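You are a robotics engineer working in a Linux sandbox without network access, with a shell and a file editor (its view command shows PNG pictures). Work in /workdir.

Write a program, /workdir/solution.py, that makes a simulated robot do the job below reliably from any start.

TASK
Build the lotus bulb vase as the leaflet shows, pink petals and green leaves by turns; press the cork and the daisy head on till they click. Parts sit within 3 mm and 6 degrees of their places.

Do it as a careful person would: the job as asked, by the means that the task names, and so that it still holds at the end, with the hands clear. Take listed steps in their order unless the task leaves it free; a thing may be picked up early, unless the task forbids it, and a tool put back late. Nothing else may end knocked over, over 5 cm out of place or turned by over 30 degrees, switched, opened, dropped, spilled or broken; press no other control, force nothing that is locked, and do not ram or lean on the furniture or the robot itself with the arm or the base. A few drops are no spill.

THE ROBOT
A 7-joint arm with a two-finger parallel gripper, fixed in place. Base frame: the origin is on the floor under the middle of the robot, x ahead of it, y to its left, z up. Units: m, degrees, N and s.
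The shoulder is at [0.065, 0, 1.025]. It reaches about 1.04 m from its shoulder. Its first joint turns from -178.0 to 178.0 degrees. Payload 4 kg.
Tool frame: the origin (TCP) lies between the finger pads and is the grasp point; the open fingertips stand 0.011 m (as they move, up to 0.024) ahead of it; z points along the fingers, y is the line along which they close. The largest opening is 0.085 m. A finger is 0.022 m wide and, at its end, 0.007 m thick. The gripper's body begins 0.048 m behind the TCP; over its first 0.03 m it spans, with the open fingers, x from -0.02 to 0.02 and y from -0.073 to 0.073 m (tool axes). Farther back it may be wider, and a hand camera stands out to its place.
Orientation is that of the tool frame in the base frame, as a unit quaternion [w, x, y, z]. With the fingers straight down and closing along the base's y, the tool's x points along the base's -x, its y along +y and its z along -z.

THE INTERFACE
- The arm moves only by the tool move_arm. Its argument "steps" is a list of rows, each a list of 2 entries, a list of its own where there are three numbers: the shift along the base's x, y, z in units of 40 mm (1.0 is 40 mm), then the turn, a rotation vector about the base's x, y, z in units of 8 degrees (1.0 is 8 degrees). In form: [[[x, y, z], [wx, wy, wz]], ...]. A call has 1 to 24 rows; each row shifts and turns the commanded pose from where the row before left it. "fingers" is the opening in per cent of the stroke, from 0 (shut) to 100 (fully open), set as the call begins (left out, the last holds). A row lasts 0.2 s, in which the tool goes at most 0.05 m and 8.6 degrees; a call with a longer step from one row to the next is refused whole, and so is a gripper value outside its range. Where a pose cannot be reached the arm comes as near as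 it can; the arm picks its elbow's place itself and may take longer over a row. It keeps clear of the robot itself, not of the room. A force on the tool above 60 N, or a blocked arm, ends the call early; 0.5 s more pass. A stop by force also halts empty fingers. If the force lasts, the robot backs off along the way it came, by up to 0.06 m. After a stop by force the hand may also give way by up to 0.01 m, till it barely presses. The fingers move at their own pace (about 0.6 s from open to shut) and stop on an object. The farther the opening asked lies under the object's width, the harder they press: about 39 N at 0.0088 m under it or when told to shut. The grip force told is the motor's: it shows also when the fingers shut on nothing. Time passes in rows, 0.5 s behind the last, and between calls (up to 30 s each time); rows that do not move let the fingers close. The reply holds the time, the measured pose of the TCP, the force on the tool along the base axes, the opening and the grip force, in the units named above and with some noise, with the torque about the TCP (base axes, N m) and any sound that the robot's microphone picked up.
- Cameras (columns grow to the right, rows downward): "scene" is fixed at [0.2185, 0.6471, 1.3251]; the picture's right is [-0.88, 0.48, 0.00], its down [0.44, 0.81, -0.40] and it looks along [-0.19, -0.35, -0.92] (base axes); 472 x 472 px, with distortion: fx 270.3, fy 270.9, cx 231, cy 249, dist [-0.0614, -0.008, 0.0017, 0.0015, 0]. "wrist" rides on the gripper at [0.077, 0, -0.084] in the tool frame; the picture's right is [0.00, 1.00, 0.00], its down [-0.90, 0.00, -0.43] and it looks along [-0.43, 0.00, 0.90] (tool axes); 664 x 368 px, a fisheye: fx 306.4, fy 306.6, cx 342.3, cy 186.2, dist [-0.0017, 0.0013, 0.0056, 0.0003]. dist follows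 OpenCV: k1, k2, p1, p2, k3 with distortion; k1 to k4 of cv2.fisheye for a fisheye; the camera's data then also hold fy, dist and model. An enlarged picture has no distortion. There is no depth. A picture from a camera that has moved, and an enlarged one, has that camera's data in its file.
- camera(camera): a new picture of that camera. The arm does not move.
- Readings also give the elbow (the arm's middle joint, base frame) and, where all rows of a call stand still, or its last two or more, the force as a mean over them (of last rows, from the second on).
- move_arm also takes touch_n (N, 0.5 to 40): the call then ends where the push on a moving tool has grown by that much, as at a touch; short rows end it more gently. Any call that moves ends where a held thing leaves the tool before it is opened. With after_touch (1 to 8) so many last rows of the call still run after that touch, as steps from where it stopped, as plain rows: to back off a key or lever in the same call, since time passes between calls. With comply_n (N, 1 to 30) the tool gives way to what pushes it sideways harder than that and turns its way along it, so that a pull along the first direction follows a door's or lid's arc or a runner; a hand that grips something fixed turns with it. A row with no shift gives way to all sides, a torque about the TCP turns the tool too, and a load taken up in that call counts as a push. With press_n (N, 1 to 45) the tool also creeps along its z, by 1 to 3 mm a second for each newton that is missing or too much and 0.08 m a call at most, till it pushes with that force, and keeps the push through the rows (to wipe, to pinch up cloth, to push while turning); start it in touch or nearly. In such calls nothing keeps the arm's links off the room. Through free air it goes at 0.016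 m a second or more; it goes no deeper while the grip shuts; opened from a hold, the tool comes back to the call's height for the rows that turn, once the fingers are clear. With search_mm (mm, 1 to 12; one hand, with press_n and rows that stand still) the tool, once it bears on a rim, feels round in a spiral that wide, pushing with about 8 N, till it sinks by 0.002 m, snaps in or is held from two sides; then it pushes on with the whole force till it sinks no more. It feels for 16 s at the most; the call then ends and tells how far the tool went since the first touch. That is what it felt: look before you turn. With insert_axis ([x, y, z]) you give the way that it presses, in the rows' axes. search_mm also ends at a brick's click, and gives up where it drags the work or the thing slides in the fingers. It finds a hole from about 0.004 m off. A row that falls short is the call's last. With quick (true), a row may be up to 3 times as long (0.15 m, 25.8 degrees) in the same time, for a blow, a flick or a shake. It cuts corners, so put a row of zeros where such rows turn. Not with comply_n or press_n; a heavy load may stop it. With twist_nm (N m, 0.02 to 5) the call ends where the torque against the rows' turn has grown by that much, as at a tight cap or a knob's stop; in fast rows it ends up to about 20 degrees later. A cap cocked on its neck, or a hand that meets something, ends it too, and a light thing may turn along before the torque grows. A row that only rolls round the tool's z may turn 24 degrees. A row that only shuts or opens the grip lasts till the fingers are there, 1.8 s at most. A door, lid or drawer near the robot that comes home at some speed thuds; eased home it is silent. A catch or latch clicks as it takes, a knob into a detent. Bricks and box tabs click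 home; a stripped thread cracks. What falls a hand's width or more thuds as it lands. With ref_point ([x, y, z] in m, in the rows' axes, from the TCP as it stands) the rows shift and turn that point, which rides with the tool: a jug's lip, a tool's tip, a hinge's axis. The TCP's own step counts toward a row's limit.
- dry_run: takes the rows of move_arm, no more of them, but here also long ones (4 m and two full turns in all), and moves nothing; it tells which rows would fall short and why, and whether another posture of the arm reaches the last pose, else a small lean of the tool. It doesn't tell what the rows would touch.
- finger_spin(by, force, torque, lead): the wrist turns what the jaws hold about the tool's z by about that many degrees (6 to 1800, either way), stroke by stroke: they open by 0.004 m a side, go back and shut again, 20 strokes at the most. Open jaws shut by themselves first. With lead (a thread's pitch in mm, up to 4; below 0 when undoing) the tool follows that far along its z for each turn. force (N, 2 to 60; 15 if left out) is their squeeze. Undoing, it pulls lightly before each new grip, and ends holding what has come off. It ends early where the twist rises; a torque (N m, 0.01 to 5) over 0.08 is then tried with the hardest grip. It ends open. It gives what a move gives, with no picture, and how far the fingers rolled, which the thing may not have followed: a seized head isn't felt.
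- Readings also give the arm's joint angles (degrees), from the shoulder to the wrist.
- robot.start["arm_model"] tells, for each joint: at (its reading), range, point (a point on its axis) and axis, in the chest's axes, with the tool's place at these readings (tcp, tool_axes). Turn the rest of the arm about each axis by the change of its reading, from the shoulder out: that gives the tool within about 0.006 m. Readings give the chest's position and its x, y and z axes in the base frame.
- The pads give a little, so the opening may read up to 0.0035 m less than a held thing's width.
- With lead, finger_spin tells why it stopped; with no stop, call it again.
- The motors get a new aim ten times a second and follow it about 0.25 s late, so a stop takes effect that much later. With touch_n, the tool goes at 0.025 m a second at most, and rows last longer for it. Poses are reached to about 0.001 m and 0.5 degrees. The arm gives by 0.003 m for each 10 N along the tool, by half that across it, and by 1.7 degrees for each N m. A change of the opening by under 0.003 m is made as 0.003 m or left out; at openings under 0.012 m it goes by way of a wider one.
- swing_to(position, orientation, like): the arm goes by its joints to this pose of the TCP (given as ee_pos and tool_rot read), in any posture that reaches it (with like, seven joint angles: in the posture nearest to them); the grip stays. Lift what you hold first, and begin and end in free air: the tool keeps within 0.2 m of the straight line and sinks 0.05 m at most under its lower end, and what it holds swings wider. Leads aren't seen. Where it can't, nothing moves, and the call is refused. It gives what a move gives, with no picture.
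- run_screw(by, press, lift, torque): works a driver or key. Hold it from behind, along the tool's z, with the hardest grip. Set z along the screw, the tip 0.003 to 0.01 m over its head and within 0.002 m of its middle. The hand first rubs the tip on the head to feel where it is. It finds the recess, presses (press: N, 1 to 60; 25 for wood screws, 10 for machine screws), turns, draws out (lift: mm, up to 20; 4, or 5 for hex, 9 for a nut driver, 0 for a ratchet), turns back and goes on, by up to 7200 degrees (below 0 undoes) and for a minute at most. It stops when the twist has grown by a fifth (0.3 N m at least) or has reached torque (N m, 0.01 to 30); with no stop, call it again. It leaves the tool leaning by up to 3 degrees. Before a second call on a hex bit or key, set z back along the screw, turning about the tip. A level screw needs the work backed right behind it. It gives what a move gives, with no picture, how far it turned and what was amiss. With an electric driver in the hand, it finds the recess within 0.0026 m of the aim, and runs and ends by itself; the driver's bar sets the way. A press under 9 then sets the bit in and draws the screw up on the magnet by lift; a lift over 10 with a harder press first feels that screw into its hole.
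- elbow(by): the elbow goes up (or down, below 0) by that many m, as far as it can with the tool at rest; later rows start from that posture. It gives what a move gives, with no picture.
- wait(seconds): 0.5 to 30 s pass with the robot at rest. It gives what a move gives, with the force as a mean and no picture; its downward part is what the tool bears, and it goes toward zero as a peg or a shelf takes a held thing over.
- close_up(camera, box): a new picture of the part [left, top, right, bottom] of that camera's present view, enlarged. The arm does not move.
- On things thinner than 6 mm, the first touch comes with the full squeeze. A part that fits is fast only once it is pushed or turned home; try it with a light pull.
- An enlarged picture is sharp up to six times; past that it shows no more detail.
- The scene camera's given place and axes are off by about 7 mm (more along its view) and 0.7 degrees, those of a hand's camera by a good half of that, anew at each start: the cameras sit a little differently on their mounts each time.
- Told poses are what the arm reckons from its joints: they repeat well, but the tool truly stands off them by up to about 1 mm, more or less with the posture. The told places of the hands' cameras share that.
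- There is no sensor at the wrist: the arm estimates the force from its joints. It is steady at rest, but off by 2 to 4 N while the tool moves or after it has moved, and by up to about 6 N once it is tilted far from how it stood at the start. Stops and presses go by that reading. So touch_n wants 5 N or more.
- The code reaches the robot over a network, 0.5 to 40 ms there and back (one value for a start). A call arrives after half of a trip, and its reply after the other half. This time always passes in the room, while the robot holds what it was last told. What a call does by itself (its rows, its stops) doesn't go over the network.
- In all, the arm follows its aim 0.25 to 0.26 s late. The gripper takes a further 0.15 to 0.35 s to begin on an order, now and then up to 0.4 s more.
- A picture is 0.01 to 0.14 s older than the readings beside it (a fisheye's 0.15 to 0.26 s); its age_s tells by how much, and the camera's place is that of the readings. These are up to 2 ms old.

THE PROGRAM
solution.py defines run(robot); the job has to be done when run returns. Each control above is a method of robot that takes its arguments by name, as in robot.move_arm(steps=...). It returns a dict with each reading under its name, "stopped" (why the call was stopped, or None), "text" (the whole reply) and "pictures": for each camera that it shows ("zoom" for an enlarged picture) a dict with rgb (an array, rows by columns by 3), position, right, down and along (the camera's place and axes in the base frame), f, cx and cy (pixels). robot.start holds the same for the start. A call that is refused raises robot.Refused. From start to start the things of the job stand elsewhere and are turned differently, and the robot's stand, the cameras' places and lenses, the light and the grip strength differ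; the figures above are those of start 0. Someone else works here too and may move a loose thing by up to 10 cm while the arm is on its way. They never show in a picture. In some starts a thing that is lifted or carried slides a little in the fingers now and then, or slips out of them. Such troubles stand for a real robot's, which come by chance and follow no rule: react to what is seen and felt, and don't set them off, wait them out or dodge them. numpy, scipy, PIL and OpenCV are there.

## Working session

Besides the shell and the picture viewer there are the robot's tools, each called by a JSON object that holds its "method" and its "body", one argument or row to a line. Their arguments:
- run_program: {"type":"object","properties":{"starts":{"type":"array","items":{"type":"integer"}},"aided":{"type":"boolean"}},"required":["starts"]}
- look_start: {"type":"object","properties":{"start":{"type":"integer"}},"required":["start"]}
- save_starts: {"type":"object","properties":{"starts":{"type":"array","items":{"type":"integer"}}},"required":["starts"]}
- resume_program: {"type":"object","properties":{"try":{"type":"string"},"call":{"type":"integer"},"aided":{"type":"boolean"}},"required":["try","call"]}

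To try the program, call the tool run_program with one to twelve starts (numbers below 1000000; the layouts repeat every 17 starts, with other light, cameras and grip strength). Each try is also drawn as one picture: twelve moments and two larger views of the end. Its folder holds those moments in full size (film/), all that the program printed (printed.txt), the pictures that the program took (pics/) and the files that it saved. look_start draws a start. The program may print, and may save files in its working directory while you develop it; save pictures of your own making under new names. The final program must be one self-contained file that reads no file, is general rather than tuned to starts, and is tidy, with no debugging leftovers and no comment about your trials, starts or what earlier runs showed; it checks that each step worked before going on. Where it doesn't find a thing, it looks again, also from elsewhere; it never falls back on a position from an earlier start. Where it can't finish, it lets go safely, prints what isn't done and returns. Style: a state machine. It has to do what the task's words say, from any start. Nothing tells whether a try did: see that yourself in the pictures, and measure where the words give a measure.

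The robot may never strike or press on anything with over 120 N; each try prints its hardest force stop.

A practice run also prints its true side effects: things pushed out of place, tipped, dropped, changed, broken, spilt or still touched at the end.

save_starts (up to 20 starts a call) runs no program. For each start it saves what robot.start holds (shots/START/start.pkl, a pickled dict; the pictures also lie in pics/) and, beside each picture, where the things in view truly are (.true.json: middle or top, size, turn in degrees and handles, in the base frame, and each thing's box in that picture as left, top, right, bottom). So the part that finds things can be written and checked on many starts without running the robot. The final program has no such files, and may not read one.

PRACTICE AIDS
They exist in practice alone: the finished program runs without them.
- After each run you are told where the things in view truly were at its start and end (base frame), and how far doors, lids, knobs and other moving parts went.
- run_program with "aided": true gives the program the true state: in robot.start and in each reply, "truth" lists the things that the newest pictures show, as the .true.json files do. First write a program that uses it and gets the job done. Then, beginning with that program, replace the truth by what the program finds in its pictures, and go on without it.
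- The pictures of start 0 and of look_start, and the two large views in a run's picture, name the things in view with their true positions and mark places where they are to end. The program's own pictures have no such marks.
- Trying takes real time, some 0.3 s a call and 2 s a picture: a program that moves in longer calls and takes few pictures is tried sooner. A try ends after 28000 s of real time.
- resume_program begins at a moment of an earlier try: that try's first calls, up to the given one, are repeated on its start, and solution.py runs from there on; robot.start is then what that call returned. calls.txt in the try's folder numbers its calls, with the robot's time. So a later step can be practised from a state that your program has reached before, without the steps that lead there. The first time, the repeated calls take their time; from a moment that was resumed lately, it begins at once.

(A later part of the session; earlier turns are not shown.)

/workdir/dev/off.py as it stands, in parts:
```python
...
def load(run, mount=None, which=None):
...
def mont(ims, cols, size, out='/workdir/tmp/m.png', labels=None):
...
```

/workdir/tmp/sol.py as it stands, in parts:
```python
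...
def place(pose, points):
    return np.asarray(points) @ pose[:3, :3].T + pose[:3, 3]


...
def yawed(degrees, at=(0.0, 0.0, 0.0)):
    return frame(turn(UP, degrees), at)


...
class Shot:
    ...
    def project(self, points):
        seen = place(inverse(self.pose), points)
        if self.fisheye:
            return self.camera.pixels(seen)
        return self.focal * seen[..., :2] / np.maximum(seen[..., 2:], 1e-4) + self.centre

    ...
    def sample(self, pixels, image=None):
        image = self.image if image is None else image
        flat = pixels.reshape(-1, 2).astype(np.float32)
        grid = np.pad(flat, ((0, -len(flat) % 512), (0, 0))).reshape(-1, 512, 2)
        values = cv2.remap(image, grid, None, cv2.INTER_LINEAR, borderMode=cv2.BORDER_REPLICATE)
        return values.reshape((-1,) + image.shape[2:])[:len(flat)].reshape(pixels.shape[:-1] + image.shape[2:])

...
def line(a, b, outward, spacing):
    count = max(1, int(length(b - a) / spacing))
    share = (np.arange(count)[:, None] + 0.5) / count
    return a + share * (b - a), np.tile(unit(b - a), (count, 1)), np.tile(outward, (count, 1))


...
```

View /workdir/tmp/m.png

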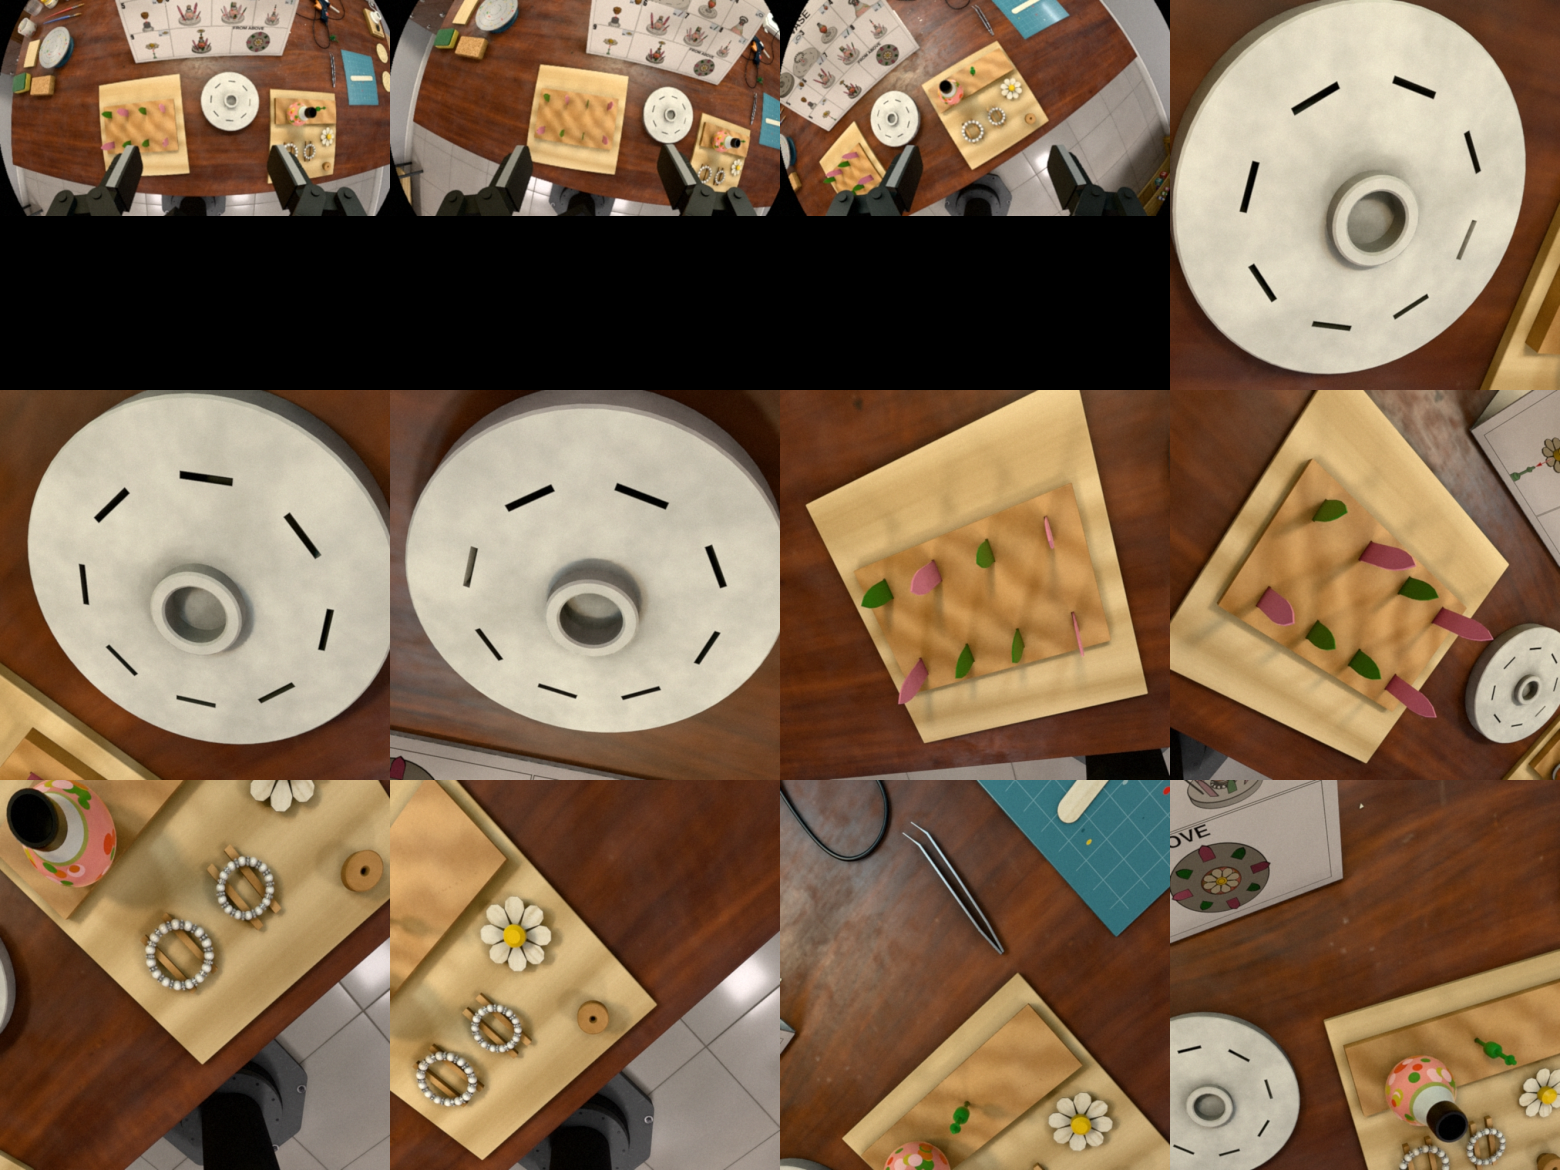

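{"method": "run_program", "body": {
  "starts": [17,18,19,20,23,24,25,27,28,30,31,33],
  "aided": true
}}

```text
start 17: the program ran to its end; ended at 72 s after 48 calls; force stops 0; side effects: none; picture: runs/016_start17/film.png
truly, at the start (base frame, m): slotted lotus disc middle [0.407, 0.462, 0.774], turned 140.0 degrees; pink craft stick petal middle [0.111, 0.598, 0.812], turned 48.0 degrees; green craft stick leaf middle [0.184, 0.532, 0.801], turned 48.0 degrees; pink craft stick petal middle [0.202, 0.624, 0.812], turned 48.0 degrees; green craft stick leaf middle [0.147, 0.566, 0.801], turned 48.0 degrees; pink craft stick petal middle [0.222, 0.498, 0.812], turned 48.0 degrees; green craft stick leaf middle [0.163, 0.659, 0.801], turned 48.0 degrees; pink craft stick petal middle [0.276, 0.557, 0.812], turned 48.0 degrees; green craft stick leaf middle [0.237, 0.592, 0.801], turned 48.0 degrees; large pearl ring middle [0.46, 0.269, 0.779], turned -45.0 degrees; dabbed bulb middle [0.566, 0.405, 0.823], turned 107.0 degrees; small pearl ring middle [0.509, 0.219, 0.778], turned -45.0 degrees; flower stem middle [0.597, 0.301, 0.807], turned -45.0 degrees; cork middle [0.663, 0.171, 0.772], turned 66.0 degrees; daisy head middle [0.435, 0.157, 0.775], turned 100.0 degrees; trimmings board middle [0.537, 0.255, 0.77], turned -45.0 degrees
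truly, at the end (base frame, m): slotted lotus disc middle [0.407, 0.462, 0.774], turned 140.0 degrees; pink craft stick petal middle [0.111, 0.598, 0.812], turned 48.0 degrees; green craft stick leaf middle [0.184, 0.532, 0.801], turned 48.0 degrees; pink craft stick petal middle [0.222, 0.498, 0.812], turned 48.0 degrees; green craft stick leaf middle [0.163, 0.659, 0.801], turned 48.0 degrees; pink craft stick petal middle [0.276, 0.557, 0.812], turned 48.0 degrees; green craft stick leaf middle [0.237, 0.592, 0.801], turned 48.0 degrees; large pearl ring middle [0.46, 0.269, 0.779], turned -45.0 degrees; dabbed bulb middle [0.566, 0.405, 0.823], turned 107.0 degrees; small pearl ring middle [0.509, 0.219, 0.778], turned -45.0 degrees; flower stem middle [0.597, 0.301, 0.807], turned -45.0 degrees; cork middle [0.663, 0.171, 0.772], turned 66.0 degrees; daisy head middle [0.435, 0.157, 0.775], turned 100.0 degrees; trimmings board middle [0.537, 0.255, 0.77], turned -45.0 degrees; wood chip middle [0.697, 0.474, 0.761], turned -45.0 degrees; lotus leaflet middle [0.57, 0.675, 0.893], turned -45.0 degrees
[99.83  0.09 49.35  0.11] [22.   1.  -5.9 99.6  0.  49.4  0.2] ['daisy head', 'trimmings board', 'petal board']
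mount [-1.54  3.08 -2.41] [ 0.27 -0.19  0.21] [407.94 462.14 780.15]

start 18: the program ran to its end; ended at 70 s after 45 calls; force stops 0; side effects: none; picture: runs/016_start18/film.png
truly, at the start (base frame, m): slotted lotus disc middle [0.377, 0.407, 0.774], turned -42.0 degrees; pink craft stick petal middle [0.093, 0.596, 0.812], turned 38.0 degrees; green craft stick leaf middle [0.154, 0.519, 0.801], turned 38.0 degrees; pink craft stick petal middle [0.187, 0.606, 0.812], turned 38.0 degrees; green craft stick leaf middle [0.123, 0.558, 0.801], turned 38.0 degrees; pink craft stick petal middle [0.186, 0.478, 0.812], turned 38.0 degrees; green craft stick leaf middle [0.155, 0.647, 0.801], turned 38.0 degrees; pink craft stick petal middle [0.249, 0.528, 0.812], turned 38.0 degrees; green craft stick leaf middle [0.216, 0.568, 0.801], turned 38.0 degrees; large pearl ring middle [0.421, 0.232, 0.779], turned -47.0 degrees; dabbed bulb middle [0.501, 0.3, 0.825], turned -47.0 degrees; small pearl ring middle [0.469, 0.181, 0.778], turned -47.0 degrees; flower stem middle [0.56, 0.26, 0.807], turned -47.0 degrees; cork middle [0.598, 0.361, 0.771], turned 75.0 degrees; daisy head middle [0.546, 0.157, 0.779], turned -47.0 degrees; petal board middle [0.17, 0.563, 0.769], turned -52.0 degrees
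truly, at the end (base frame, m): slotted lotus disc middle [0.377, 0.407, 0.774], turned -42.0 degrees; pink craft stick petal middle [0.093, 0.596, 0.812], turned 38.0 degrees; green craft stick leaf middle [0.154, 0.519, 0.801], turned 38.0 degrees; pink craft stick petal middle [0.187, 0.606, 0.812], turned 38.0 degrees; green craft stick leaf middle [0.123, 0.558, 0.801], turned 38.0 degrees; pink craft stick petal middle [0.186, 0.478, 0.812], turned 38.0 degrees; green craft stick leaf middle [0.155, 0.647, 0.801], turned 38.0 degrees; pink craft stick petal middle [0.249, 0.528, 0.812], turned 38.0 degrees; green craft stick leaf middle [0.216, 0.568, 0.801], turned 38.0 degrees; large pearl ring middle [0.421, 0.232, 0.779], turned -47.0 degrees; dabbed bulb middle [0.501, 0.3, 0.825], turned -47.0 degrees; small pearl ring middle [0.469, 0.181, 0.778], turned -47.0 degrees; flower stem middle [0.56, 0.26, 0.807], turned -47.0 degrees; cork middle [0.598, 0.361, 0.771], turned 75.0 degrees; daisy head middle [0.546, 0.157, 0.779], turned -47.0 degrees; wood chip middle [0.662, 0.439, 0.761], turned -45.0 degrees
[99.85  0.1  49.27  0.12] [ 54.1   0.1  27.7 100.5  -0.6  49.4   0.9] ['daisy head', 'petal board', 'trimmings board']
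mount [ 0.64 -2.14 -5.82] [ 0.21  0.44 -0.1 ] [377.84 407.39 779.79]

start 19: the program ran to its end; ended at 66 s after 44 calls; force stops 0; side effects: none; picture: runs/016_start19/film.png
truly, at the start (base frame, m): slotted lotus disc middle [0.451, 0.411, 0.774], turned -43.0 degrees; pink craft stick petal middle [0.179, 0.602, 0.812], turned 51.0 degrees; green craft stick leaf middle [0.255, 0.54, 0.801], turned 51.0 degrees; pink craft stick petal middle [0.268, 0.633, 0.812], turned 51.0 degrees; green craft stick leaf middle [0.216, 0.572, 0.801], turned 51.0 degrees; pink craft stick petal middle [0.295, 0.508, 0.812], turned 51.0 degrees; green craft stick leaf middle [0.228, 0.666, 0.801], turned 51.0 degrees; pink craft stick petal middle [0.346, 0.57, 0.812], turned 51.0 degrees; green craft stick leaf middle [0.305, 0.603, 0.801], turned 51.0 degrees; large pearl ring middle [0.532, 0.261, 0.779], turned -49.0 degrees; dabbed bulb middle [0.762, 0.429, 0.786], turned 136.0 degrees; small pearl ring middle [0.578, 0.208, 0.778], turned -49.0 degrees; flower stem middle [0.672, 0.283, 0.807], turned -49.0 degrees; cork middle [0.601, 0.101, 0.779], turned 177.0 degrees; daisy head middle [0.429, 0.238, 0.771], turned -7.0 degrees; petal board middle [0.261, 0.587, 0.769], turned -39.0 degrees
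truly, at the end (base frame, m): slotted lotus disc middle [0.451, 0.411, 0.774], turned -43.0 degrees; pink craft stick petal middle [0.179, 0.602, 0.812], turned 51.0 degrees; green craft stick leaf middle [0.255, 0.54, 0.801], turned 51.0 degrees; pink craft stick petal middle [0.268, 0.633, 0.812], turned 51.0 degrees; green craft stick leaf middle [0.216, 0.572, 0.801], turned 51.0 degrees; pink craft stick petal middle [0.295, 0.508, 0.812], turned 51.0 degrees; green craft stick leaf middle [0.228, 0.666, 0.801], turned 51.0 degrees; pink craft stick petal middle [0.346, 0.57, 0.812], turned 51.0 degrees; green craft stick leaf middle [0.305, 0.603, 0.801], turned 51.0 degrees; large pearl ring middle [0.532, 0.261, 0.779], turned -49.0 degrees; dabbed bulb middle [0.762, 0.429, 0.786], turned 136.0 degrees; small pearl ring middle [0.578, 0.208, 0.778], turned -49.0 degrees; flower stem middle [0.672, 0.283, 0.807], turned -49.0 degrees; cork middle [0.601, 0.101, 0.779], turned 177.0 degrees; daisy head middle [0.429, 0.238, 0.771], turned -7.0 degrees; trimmings board middle [0.609, 0.242, 0.77], turned -49.0 degrees
[99.6   0.2  49.5   0.05] [ 42.2   0.5  21.5 100.1  -0.7  49.5   0.8] ['daisy head', 'petal board', 'trimmings board']
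mount [-1.4  -1.15 -6.6 ] [ 0.23  0.41 -0.31] [450.93 410.12 780.35]

start 20: the program ran to its end; ended at 68 s after 46 calls; force stops 0; side effects: none; picture: runs/016_start20/film.png
truly, at the start (base frame, m): slotted lotus disc middle [0.547, 0.317, 0.774], turned -41.0 degrees; pink craft stick petal middle [0.273, 0.476, 0.812], turned 41.0 degrees; green craft stick leaf middle [0.337, 0.402, 0.801], turned 41.0 degrees; pink craft stick petal middle [0.367, 0.491, 0.812], turned 41.0 degrees; green craft stick leaf middle [0.305, 0.44, 0.801], turned 41.0 degrees; pink craft stick petal middle [0.371, 0.363, 0.812], turned 41.0 degrees; green craft stick leaf middle [0.333, 0.53, 0.801], turned 41.0 degrees; pink craft stick petal middle [0.432, 0.415, 0.812], turned 41.0 degrees; green craft stick leaf middle [0.398, 0.454, 0.801], turned 41.0 degrees; large pearl ring middle [0.587, 0.11, 0.779], turned -46.0 degrees; dabbed bulb middle [0.689, 0.251, 0.823], turned -145.0 degrees; small pearl ring middle [0.636, 0.06, 0.778], turned -46.0 degrees; flower stem middle [0.725, 0.14, 0.807], turned -46.0 degrees; cork middle [0.646, -0.047, 0.779], turned -32.0 degrees; daisy head middle [0.747, 0.016, 0.779], turned -40.0 degrees; petal board middle [0.351, 0.447, 0.769], turned -49.0 degrees
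truly, at the end (base frame, m): slotted lotus disc middle [0.547, 0.317, 0.774], turned -41.0 degrees; pink craft stick petal middle [0.273, 0.476, 0.812], turned 41.0 degrees; green craft stick leaf middle [0.337, 0.402, 0.801], turned 41.0 degrees; pink craft stick petal middle [0.367, 0.491, 0.812], turned 41.0 degrees; green craft stick leaf middle [0.305, 0.44, 0.801], turned 41.0 degrees; pink craft stick petal middle [0.371, 0.363, 0.812], turned 41.0 degrees; green craft stick leaf middle [0.333, 0.53, 0.801], turned 41.0 degrees; pink craft stick petal middle [0.432, 0.415, 0.812], turned 41.0 degrees; green craft stick leaf middle [0.398, 0.454, 0.801], turned 41.0 degrees; large pearl ring middle [0.587, 0.11, 0.779], turned -46.0 degrees; dabbed bulb middle [0.689, 0.251, 0.823], turned -145.0 degrees; small pearl ring middle [0.636, 0.06, 0.778], turned -46.0 degrees; flower stem middle [0.725, 0.14, 0.807], turned -46.0 degrees; cork middle [0.646, -0.047, 0.779], turned -32.0 degrees; daisy head middle [0.747, 0.016, 0.779], turned -40.0 degrees; trimmings board middle [0.665, 0.095, 0.77], turned -46.0 degrees
[99.45  0.13 49.73 -0.34] [ 37.6   0.2  30.1 100.2  -0.3  49.8   0.4] ['daisy head', 'petal board', 'trimmings board']
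mount [ 1.37 -0.28 -2.11] [-0.24  0.08 -0.13] [546.11 316.81 780.57]

start 23: the program ran to its end; ended at 72 s after 47 calls; force stops 0; side effects: none; picture: runs/016_start23/film.png
truly, at the start (base frame, m): slotted lotus disc middle [0.461, 0.296, 0.774], turned -49.0 degrees; pink craft stick petal middle [0.193, 0.478, 0.812], turned 55.0 degrees; green craft stick leaf middle [0.274, 0.422, 0.801], turned 55.0 degrees; pink craft stick petal middle [0.28, 0.515, 0.812], turned 55.0 degrees; green craft stick leaf middle [0.232, 0.451, 0.801], turned 55.0 degrees; pink craft stick petal middle [0.316, 0.393, 0.812], turned 55.0 degrees; green craft stick leaf middle [0.237, 0.545, 0.801], turned 55.0 degrees; pink craft stick petal middle [0.362, 0.458, 0.812], turned 55.0 degrees; green craft stick leaf middle [0.319, 0.488, 0.801], turned 55.0 degrees; large pearl ring middle [0.527, 0.141, 0.779], turned -46.0 degrees; dabbed bulb middle [0.607, 0.21, 0.825], turned -46.0 degrees; small pearl ring middle [0.575, 0.09, 0.778], turned -46.0 degrees; flower stem middle [0.666, 0.17, 0.807], turned -46.0 degrees; cork middle [0.761, 0.136, 0.779], turned 72.0 degrees; daisy head middle [0.73, 0.198, 0.775], turned -53.0 degrees; petal board middle [0.276, 0.469, 0.769], turned -35.0 degrees
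truly, at the end (base frame, m): slotted lotus disc middle [0.461, 0.296, 0.774], turned -49.0 degrees; pink craft stick petal middle [0.193, 0.478, 0.812], turned 55.0 degrees; green craft stick leaf middle [0.274, 0.422, 0.801], turned 55.0 degrees; pink craft stick petal middle [0.28, 0.515, 0.812], turned 55.0 degrees; green craft stick leaf middle [0.232, 0.451, 0.801], turned 55.0 degrees; pink craft stick petal middle [0.316, 0.393, 0.812], turned 55.0 degrees; green craft stick leaf middle [0.237, 0.545, 0.801], turned 55.0 degrees; pink craft stick petal middle [0.362, 0.458, 0.812], turned 55.0 degrees; green craft stick leaf middle [0.319, 0.488, 0.801], turned 55.0 degrees; large pearl ring middle [0.527, 0.141, 0.779], turned -46.0 degrees; dabbed bulb middle [0.607, 0.21, 0.825], turned -46.0 degrees; small pearl ring middle [0.575, 0.09, 0.778], turned -46.0 degrees; flower stem middle [0.666, 0.17, 0.807], turned -46.0 degrees; cork middle [0.761, 0.136, 0.779], turned 72.0 degrees; daisy head middle [0.73, 0.198, 0.775], turned -53.0 degrees; lotus leaflet middle [0.635, 0.53, 0.893], turned -44.0 degrees
[99.9   0.33 49.31 -0.59] [ 45.8  -0.2  34.8 100.8   0.   49.3   0.2] ['daisy head', 'petal board', 'trimmings board']
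mount [ 2.06 -8.25  5.11] [-0.36 -0.74 -0.06] [460.34 295.92 780.05]

start 24: the program ran to its end; ended at 70 s after 46 calls; force stops 0; side effects: none; picture: runs/016_start24/film.png
truly, at the start (base frame, m): slotted lotus disc middle [0.592, 0.353, 0.774], turned -142.0 degrees; pink craft stick petal middle [0.307, 0.535, 0.812], turned 48.0 degrees; green craft stick leaf middle [0.379, 0.469, 0.801], turned 48.0 degrees; pink craft stick petal middle [0.397, 0.561, 0.812], turned 48.0 degrees; green craft stick leaf middle [0.342, 0.503, 0.801], turned 48.0 degrees; pink craft stick petal middle [0.418, 0.434, 0.812], turned 48.0 degrees; green craft stick leaf middle [0.359, 0.596, 0.801], turned 48.0 degrees; pink craft stick petal middle [0.471, 0.494, 0.812], turned 48.0 degrees; green craft stick leaf middle [0.433, 0.529, 0.801], turned 48.0 degrees; large pearl ring middle [0.636, 0.163, 0.779], turned -45.0 degrees; dabbed bulb middle [0.83, 0.325, 0.786], turned -49.0 degrees; small pearl ring middle [0.686, 0.113, 0.778], turned -45.0 degrees; flower stem middle [0.774, 0.195, 0.807], turned -45.0 degrees; cork middle [0.703, -0.022, 0.779], turned -143.0 degrees; daisy head middle [0.576, 0.113, 0.779], turned 94.0 degrees; trimmings board middle [0.714, 0.149, 0.77], turned -45.0 degrees
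truly, at the end (base frame, m): slotted lotus disc middle [0.592, 0.353, 0.774], turned -142.0 degrees; pink craft stick petal middle [0.307, 0.535, 0.812], turned 48.0 degrees; green craft stick leaf middle [0.379, 0.469, 0.801], turned 48.0 degrees; pink craft stick petal middle [0.397, 0.561, 0.812], turned 48.0 degrees; green craft stick leaf middle [0.342, 0.503, 0.801], turned 48.0 degrees; pink craft stick petal middle [0.418, 0.434, 0.812], turned 48.0 degrees; green craft stick leaf middle [0.359, 0.596, 0.801], turned 48.0 degrees; pink craft stick petal middle [0.471, 0.494, 0.812], turned 48.0 degrees; green craft stick leaf middle [0.433, 0.529, 0.801], turned 48.0 degrees; large pearl ring middle [0.636, 0.163, 0.779], turned -45.0 degrees; dabbed bulb middle [0.83, 0.325, 0.786], turned -49.0 degrees; small pearl ring middle [0.686, 0.113, 0.778], turned -45.0 degrees; flower stem middle [0.774, 0.195, 0.807], turned -45.0 degrees; cork middle [0.703, -0.022, 0.779], turned -143.0 degrees; daisy head middle [0.576, 0.113, 0.779], turned 94.0 degrees; trimmings board middle [0.714, 0.149, 0.77], turned -45.0 degrees
[99.74  0.41 49.38 -0.24] [ 0.4  1.1 -8.1 99.6  0.4 49.3  0. ] ['daisy head', 'trimmings board', 'petal board']
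mount [-1.76  0.01  6.77] [-0.5  -0.34 -0.01] [592.07 352.75 779.65]

start 25: the program ran to its end; ended at 67 s after 46 calls; force stops 0; side effects: none; picture: runs/016_start25/film.png
truly, at the start (base frame, m): slotted lotus disc middle [0.431, 0.392, 0.774], turned -44.0 degrees; pink craft stick petal middle [0.197, 0.571, 0.812], turned 43.0 degrees; green craft stick leaf middle [0.263, 0.499, 0.801], turned 43.0 degrees; pink craft stick petal middle [0.298, 0.461, 0.812], turned 43.0 degrees; pink craft stick petal middle [0.357, 0.515, 0.812], turned 43.0 degrees; green craft stick leaf middle [0.322, 0.554, 0.801], turned 43.0 degrees; large pearl ring middle [0.49, 0.228, 0.779], turned -45.0 degrees; dabbed bulb middle [0.74, 0.368, 0.787], turned -18.0 degrees; small pearl ring middle [0.539, 0.178, 0.778], turned -45.0 degrees; flower stem middle [0.628, 0.259, 0.807], turned -45.0 degrees; cork middle [0.719, 0.179, 0.772], turned -6.0 degrees; daisy head middle [0.437, 0.168, 0.779], turned 61.0 degrees; petal board middle [0.276, 0.545, 0.769], turned -47.0 degrees
truly, at the end (base frame, m): slotted lotus disc middle [0.431, 0.392, 0.774], turned -44.0 degrees; green craft stick leaf middle [0.263, 0.499, 0.801], turned 43.0 degrees; pink craft stick petal middle [0.29, 0.589, 0.812], turned 43.0 degrees; green craft stick leaf middle [0.229, 0.536, 0.801], turned 43.0 degrees; pink craft stick petal middle [0.298, 0.461, 0.812], turned 43.0 degrees; pink craft stick petal middle [0.357, 0.515, 0.812], turned 43.0 degrees; green craft stick leaf middle [0.322, 0.554, 0.801], turned 43.0 degrees; large pearl ring middle [0.49, 0.228, 0.779], turned -45.0 degrees; dabbed bulb middle [0.74, 0.368, 0.787], turned -18.0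 degrees; small pearl ring middle [0.539, 0.178, 0.778], turned -45.0 degrees; flower stem middle [0.628, 0.259, 0.807], turned -45.0 degrees; cork middle [0.719, 0.179, 0.772], turned -6.0 degrees; daisy head middle [0.437, 0.168, 0.779], turned 61.0 degrees; trimmings board middle [0.567, 0.214, 0.77], turned -45.0 degrees; wood chip middle [0.732, 0.439, 0.761], turned -45.0 degrees; tweezers middle [0.805, 0.271, 0.764], turned -45.0 degrees
[99.83  0.89 49.26  1.04] [ 57.5  -0.1  36.9 100.8  -1.1  49.3   1.7] ['lotus leaflet', 'pink craft stick petal', 'green craft stick leaf', 'green craft stick leaf']
mount [-0.34  0.14  0.32] [ 0.31 -0.26  0.18] [431.09 391.91 780.05]

start 27: the program ran to its end; ended at 75 s after 45 calls; force stops 0; side effects: none; picture: runs/016_start27/film.png
truly, at the start (base frame, m): slotted lotus disc middle [0.413, 0.372, 0.774], turned -132.0 degrees; pink craft stick petal middle [0.131, 0.561, 0.812], turned 53.0 degrees; green craft stick leaf middle [0.209, 0.502, 0.801], turned 53.0 degrees; pink craft stick petal middle [0.219, 0.594, 0.812], turned 53.0 degrees; green craft stick leaf middle [0.169, 0.532, 0.801], turned 53.0 degrees; pink craft stick petal middle [0.25, 0.47, 0.812], turned 53.0 degrees; green craft stick leaf middle [0.178, 0.626, 0.801], turned 53.0 degrees; pink craft stick petal middle [0.299, 0.534, 0.812], turned 53.0 degrees; green craft stick leaf middle [0.257, 0.565, 0.801], turned 53.0 degrees; large pearl ring middle [0.46, 0.198, 0.779], turned -45.0 degrees; dabbed bulb middle [0.537, 0.269, 0.825], turned -45.0 degrees; small pearl ring middle [0.509, 0.149, 0.778], turned -45.0 degrees; flower stem middle [0.597, 0.23, 0.807], turned -45.0 degrees; cork middle [0.648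, 0.284, 0.772], turned 153.0 degrees; daisy head middle [0.53, 0.026, 0.779], turned 57.0 degrees; petal board middle [0.213, 0.549, 0.769], turned -37.0 degrees
truly, at the end (base frame, m): slotted lotus disc middle [0.413, 0.372, 0.774], turned -132.0 degrees; pink craft stick petal middle [0.131, 0.561, 0.812], turned 53.0 degrees; green craft stick leaf middle [0.209, 0.502, 0.801], turned 53.0 degrees; pink craft stick petal middle [0.219, 0.594, 0.812], turned 53.0 degrees; green craft stick leaf middle [0.169, 0.532, 0.801], turned 53.0 degrees; pink craft stick petal middle [0.25, 0.47, 0.812], turned 53.0 degrees; green craft stick leaf middle [0.178, 0.626, 0.801], turned 53.0 degrees; pink craft stick petal middle [0.299, 0.534, 0.812], turned 53.0 degrees; green craft stick leaf middle [0.257, 0.565, 0.801], turned 53.0 degrees; large pearl ring middle [0.46, 0.198, 0.779], turned -45.0 degrees; dabbed bulb middle [0.537, 0.269, 0.825], turned -45.0 degrees; small pearl ring middle [0.509, 0.149, 0.778], turned -45.0 degrees; flower stem middle [0.597, 0.23, 0.807], turned -45.0 degrees; cork middle [0.648, 0.284, 0.772], turned 153.0 degrees; daisy head middle [0.53, 0.026, 0.779], turned 57.0 degrees; wood chip middle [0.697, 0.404, 0.761], turned -45.0 degrees
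[99.55  0.14 49.58 -0.36] [ 49.4   0.1  28.4 100.4  -0.2  49.5   0.4] ['daisy head', 'petal board', 'trimmings board', 'tweezers']
mount [-0.55 -1.7   2.51] [ 0.02 -0.26  0.  ] [412.87 371.83 779.94]

start 28: the program ran to its end; ended at 66 s after 46 calls; force stops 0; side effects: none; picture: runs/016_start28/film.png
truly, at the start (base frame, m): slotted lotus disc middle [0.491, 0.338, 0.774], turned -47.0 degrees; pink craft stick petal middle [0.219, 0.482, 0.812], turned 44.0 degrees; green craft stick leaf middle [0.288, 0.412, 0.801], turned 44.0 degrees; pink craft stick petal middle [0.312, 0.502, 0.812], turned 44.0 degrees; pink craft stick petal middle [0.324, 0.374, 0.812], turned 44.0 degrees; green craft stick leaf middle [0.275, 0.539, 0.801], turned 44.0 degrees; pink craft stick petal middle [0.381, 0.43, 0.812], turned 44.0 degrees; green craft stick leaf middle [0.345, 0.467, 0.801], turned 44.0 degrees; large pearl ring middle [0.523, 0.121, 0.779], turned -45.0 degrees; dabbed bulb middle [0.602, 0.191, 0.825], turned -45.0 degrees; small pearl ring middle [0.572, 0.071, 0.778], turned -45.0 degrees; flower stem middle [0.661, 0.152, 0.807], turned -45.0 degrees; cork middle [0.673, 0.05, 0.779], turned -107.0 degrees; daisy head middle [0.701, 0.203, 0.771], turned -134.0 degrees; petal board middle [0.299, 0.457, 0.769], turned -46.0 degrees; lotus leaflet middle [0.617, 0.547, 0.893], turned -53.0 degrees
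truly, at the end (base frame, m): slotted lotus disc middle [0.491, 0.338, 0.774], turned -47.0 degrees; pink craft stick petal middle [0.219, 0.482, 0.812], turned 44.0 degrees; green craft stick leaf middle [0.288, 0.412, 0.801], turned 44.0 degrees; pink craft stick petal middle [0.312, 0.502, 0.812], turned 44.0 degrees; pink craft stick petal middle [0.324, 0.374, 0.812], turned 44.0 degrees; green craft stick leaf middle [0.275, 0.539, 0.801], turned 44.0 degrees; pink craft stick petal middle [0.381, 0.43, 0.812], turned 44.0 degrees; green craft stick leaf middle [0.345, 0.467, 0.801], turned 44.0 degrees; large pearl ring middle [0.523, 0.121, 0.779], turned -45.0 degrees; dabbed bulb middle [0.602, 0.191, 0.825], turned -45.0 degrees; small pearl ring middle [0.572, 0.071, 0.778], turned -45.0 degrees; flower stem middle [0.661, 0.152, 0.807], turned -45.0 degrees; cork middle [0.673, 0.05, 0.779], turned -107.0 degrees; daisy head middle [0.701, 0.203, 0.771], turned -134.0 degrees; lotus leaflet middle [0.617, 0.547, 0.893], turned -53.0 degrees; wood chip middle [0.768, 0.333, 0.761], turned -45.0 degrees
[99.44  0.03 49.91 -0.36] [ 36.3   0.3  23.8 100.1  -0.7  49.9   0.7] ['petal board', 'lotus leaflet', 'green craft stick leaf', 'trimmings board']
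mount [ 0.88  0.72 -7.47] [-0.07  0.37 -0.26] [491.19 338.09 780.22]

start 30: the program ran to its end; ended at 65 s after 44 calls; force stops 0; side effects: none; picture: runs/016_start30/film.png
truly, at the start (base frame, m): slotted lotus disc middle [0.461, 0.425, 0.774], turned -53.0 degrees; pink craft stick petal middle [0.202, 0.586, 0.812], turned 48.0 degrees; green craft stick leaf middle [0.274, 0.52, 0.801], turned 48.0 degrees; green craft stick leaf middle [0.237, 0.554, 0.801], turned 48.0 degrees; pink craft stick petal middle [0.313, 0.485, 0.812], turned 48.0 degrees; green craft stick leaf middle [0.254, 0.647, 0.801], turned 48.0 degrees; pink craft stick petal middle [0.367, 0.544, 0.812], turned 48.0 degrees; large pearl ring middle [0.53, 0.269, 0.779], turned -45.0 degrees; dabbed bulb middle [0.784, 0.419, 0.786], turned -65.0 degrees; small pearl ring middle [0.58, 0.219, 0.778], turned -45.0 degrees; flower stem middle [0.668, 0.301, 0.807], turned -45.0 degrees; cork middle [0.771, 0.233, 0.772], turned -125.0 degrees; daisy head middle [0.498, 0.182, 0.779], turned -120.0 degrees
truly, at the end (base frame, m): slotted lotus disc middle [0.461, 0.425, 0.774], turned -53.0 degrees; pink craft stick petal middle [0.202, 0.586, 0.812], turned 48.0 degrees; green craft stick leaf middle [0.274, 0.52, 0.801], turned 48.0 degrees; pink craft stick petal middle [0.293, 0.612, 0.812], turned 48.0 degrees; green craft stick leaf middle [0.237, 0.554, 0.801], turned 48.0 degrees; pink craft stick petal middle [0.313, 0.485, 0.812], turned 48.0 degrees; green craft stick leaf middle [0.254, 0.647, 0.801], turned 48.0 degrees; pink craft stick petal middle [0.367, 0.544, 0.812], turned 48.0 degrees; green craft stick leaf middle [0.328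, 0.579, 0.801], turned 48.0 degrees; large pearl ring middle [0.53, 0.269, 0.779], turned -45.0 degrees; dabbed bulb middle [0.784, 0.419, 0.786], turned -65.0 degrees; small pearl ring middle [0.58, 0.219, 0.778], turned -45.0 degrees; flower stem middle [0.668, 0.301, 0.807], turned -45.0 degrees; cork middle [0.771, 0.233, 0.772], turned -125.0 degrees; daisy head middle [0.498, 0.182, 0.779], turned -120.0 degrees; trimmings board middle [0.608, 0.255, 0.77], turned -45.0 degrees
[100.04   0.2   48.99  -0.2 ] [ 48.3   0.1  27.1 100.8  -0.3  49.    0.7] ['trimmings board', 'pink craft stick petal', 'green craft stick leaf']
mount [-1.14 -1.39  6.16] [ 0.14  0.26 -0.39] [461.51 424.8  779.68]

start 31: the program ran to its end; ended at 79 s after 47 calls; force stops 0; side effects: none; picture: runs/016_start31/film.png
truly, at the start (base frame, m): slotted lotus disc middle [0.392, 0.357, 0.774], turned -38.0 degrees; green craft stick leaf middle [0.213, 0.505, 0.801], turned 46.0 degrees; pink craft stick petal middle [0.235, 0.595, 0.812], turned 46.0 degrees; green craft stick leaf middle [0.177, 0.54, 0.801], turned 46.0 degrees; pink craft stick petal middle [0.25, 0.468, 0.812], turned 46.0 degrees; pink craft stick petal middle [0.306, 0.526, 0.812], turned 46.0 degrees; green craft stick leaf middle [0.269, 0.562, 0.801], turned 46.0 degrees; large pearl ring middle [0.453, 0.2, 0.779], turned -45.0 degrees; dabbed bulb middle [0.682, 0.366, 0.786], turned -53.0 degrees; small pearl ring middle [0.502, 0.15, 0.778], turned -45.0 degrees; flower stem middle [0.591, 0.231, 0.807], turned -45.0 degrees; cork middle [0.38, 0.168, 0.779], turned -129.0 degrees; daisy head middle [0.488, 0.032, 0.771], turned 159.0 degrees; trimmings board middle [0.531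, 0.186, 0.77], turned -45.0 degrees
truly, at the end (base frame, m): slotted lotus disc middle [0.392, 0.357, 0.774], turned -38.0 degrees; pink craft stick petal middle [0.143, 0.573, 0.812], turned 46.0 degrees; green craft stick leaf middle [0.213, 0.505, 0.801], turned 46.0 degrees; pink craft stick petal middle [0.235, 0.595, 0.812], turned 46.0 degrees; green craft stick leaf middle [0.177, 0.54, 0.801], turned 46.0 degrees; pink craft stick petal middle [0.25, 0.468, 0.812], turned 46.0 degrees; pink craft stick petal middle [0.306, 0.526, 0.812], turned 46.0 degrees; large pearl ring middle [0.453, 0.2, 0.779], turned -45.0 degrees; dabbed bulb middle [0.682, 0.366, 0.786], turned -53.0 degrees; small pearl ring middle [0.502, 0.15, 0.778], turned -45.0 degrees; flower stem middle [0.591, 0.231, 0.807], turned -45.0 degrees; cork middle [0.38, 0.168, 0.779], turned -129.0 degrees; daisy head middle [0.488, 0.032, 0.771], turned 159.0 degrees; wood chip middle [0.697, 0.404, 0.761], turned -45.0 degrees; trimmings board middle [0.531, 0.186, 0.77], turned -45.0 degrees; lotus leaflet middle [0.545, 0.6, 0.893], turned -46.0 degrees
[99.73  0.33 49.49 -0.41] [ -3.2   1.8 -25.9  99.    1.5  49.5  -1.2] ['lotus leaflet', 'petal board', 'pink craft stick petal', 'green craft stick leaf']
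mount [-2.55  2.84 -0.42] [-0.36 -0.12  0.32] [392.19 357.05 780.26]

start 33: the program ran to its end; ended at 68 s after 48 calls; force stops 0; side effects: none; picture: runs/016_start33/film.png
truly, at the start (base frame, m): slotted lotus disc middle [0.505, 0.337, 0.774], turned -150.0 degrees; pink craft stick petal middle [0.178, 0.487, 0.812], turned 42.0 degrees; green craft stick leaf middle [0.244, 0.414, 0.801], turned 42.0 degrees; pink craft stick petal middle [0.271, 0.503, 0.812], turned 42.0 degrees; green craft stick leaf middle [0.21, 0.451, 0.801], turned 42.0 degrees; pink craft stick petal middle [0.279, 0.375, 0.812], turned 42.0 degrees; green craft stick leaf middle [0.236, 0.542, 0.801], turned 42.0 degrees; pink craft stick petal middle [0.338, 0.429, 0.812], turned 42.0 degrees; green craft stick leaf middle [0.303, 0.468, 0.801], turned 42.0 degrees; large pearl ring middle [0.528, 0.118, 0.779], turned -43.0 degrees; dabbed bulb middle [0.747, 0.305, 0.786], turned 137.0 degrees; small pearl ring middle [0.579, 0.07, 0.778], turned -43.0 degrees; flower stem middle [0.664, 0.155, 0.807], turned -43.0 degrees; cork middle [0.522, 0.03, 0.779], turned 31.0 degrees; daisy head middle [0.452, 0.092, 0.779], turned -134.0 degrees; trimmings board middle [0.606, 0.106, 0.77], turned -43.0 degrees
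truly, at the end (base frame, m): slotted lotus disc middle [0.505, 0.337, 0.774], turned -150.0 degrees; pink craft stick petal middle [0.178, 0.487, 0.812], turned 42.0 degrees; green craft stick leaf middle [0.244, 0.414, 0.801], turned 42.0 degrees; pink craft stick petal middle [0.271, 0.503, 0.812], turned 42.0 degrees; green craft stick leaf middle [0.21, 0.451, 0.801], turned 42.0 degrees; pink craft stick petal middle [0.279, 0.375, 0.812], turned 42.0 degrees; green craft stick leaf middle [0.236, 0.542, 0.801], turned 42.0 degrees; pink craft stick petal middle [0.338, 0.429, 0.812], turned 42.0 degrees; green craft stick leaf middle [0.303, 0.468, 0.801], turned 42.0 degrees; large pearl ring middle [0.528, 0.118, 0.779], turned -43.0 degrees; dabbed bulb middle [0.747, 0.305, 0.786], turned 137.0 degrees; small pearl ring middle [0.579, 0.07, 0.778], turned -43.0 degrees; flower stem middle [0.664, 0.155, 0.807], turned -43.0 degrees; cork middle [0.522, 0.03, 0.779], turned 31.0 degrees; daisy head middle [0.452, 0.092, 0.779], turned -134.0 degrees; trimmings board middle [0.606, 0.106, 0.77], turned -43.0 degrees
[99.68  0.24 49.48 -0.1 ] [ -2.8   1.2 -15.1  99.3   0.6  49.4  -0.2] ['daisy head', 'trimmings board', 'petal board']
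mount [-2.35  0.03  4.81] [-0.05  0.44  0.05] [504.44 336.71 780.3 ]
```

```bash
cd /workdir
cat > t.py <<'E'
from dev.off import *
runs=sorted(glob.glob('runs/016_*'))+['runs/015_start22']
def ortho(shots,pose,half,px,):
    g=np.arange(-half,half,px); X=place(pose,np.stack([*np.meshgrid(g,-g),np.zeros((len(g),len(g)))],-1))
    return [s.sample(s.project(X),s.rgb) for s in shots]
I=[]
for r in runs:
    T,D,M,sh=pickle.load(open(r+'/truth.pkl','rb')); S=load(r,M)
    I.append(S[3].rgb[:,:,::-1])
mont(I[:12],3,530)
r='runs/016_start27'; T,D,M,sh=pickle.load(open(r+'/truth.pkl','rb')); S=load(r,M)
B=[t for t in T if 'trimm' in t['name']][0]; P=[t for t in T if 'petal board' in t['name']][0]
J=[ortho([S[9]],yawed(P['yaw'],P['centre'][:2]+[.778]),.13,.0005)[0],ortho([S[13]],yawed(B['yaw'],B['centre'][:2]+[.780]),.13,.0005)[0],ortho([S[11]],yawed(B['yaw'],B['centre'][:2]+[.775]),.13,.0005)[0]]
J=[j[:,:,::-1].copy() for j in J]
for j in J:
    for k in range(20,520,40): cv2.line(j,(k,0),(k,6),(255,0,0)); cv2.line(j,(0,k),(6,k),(255,0,0))
mont(J,3,520,'tmp/n.png')
E
python3 t.py
```

```text
(no output)
```

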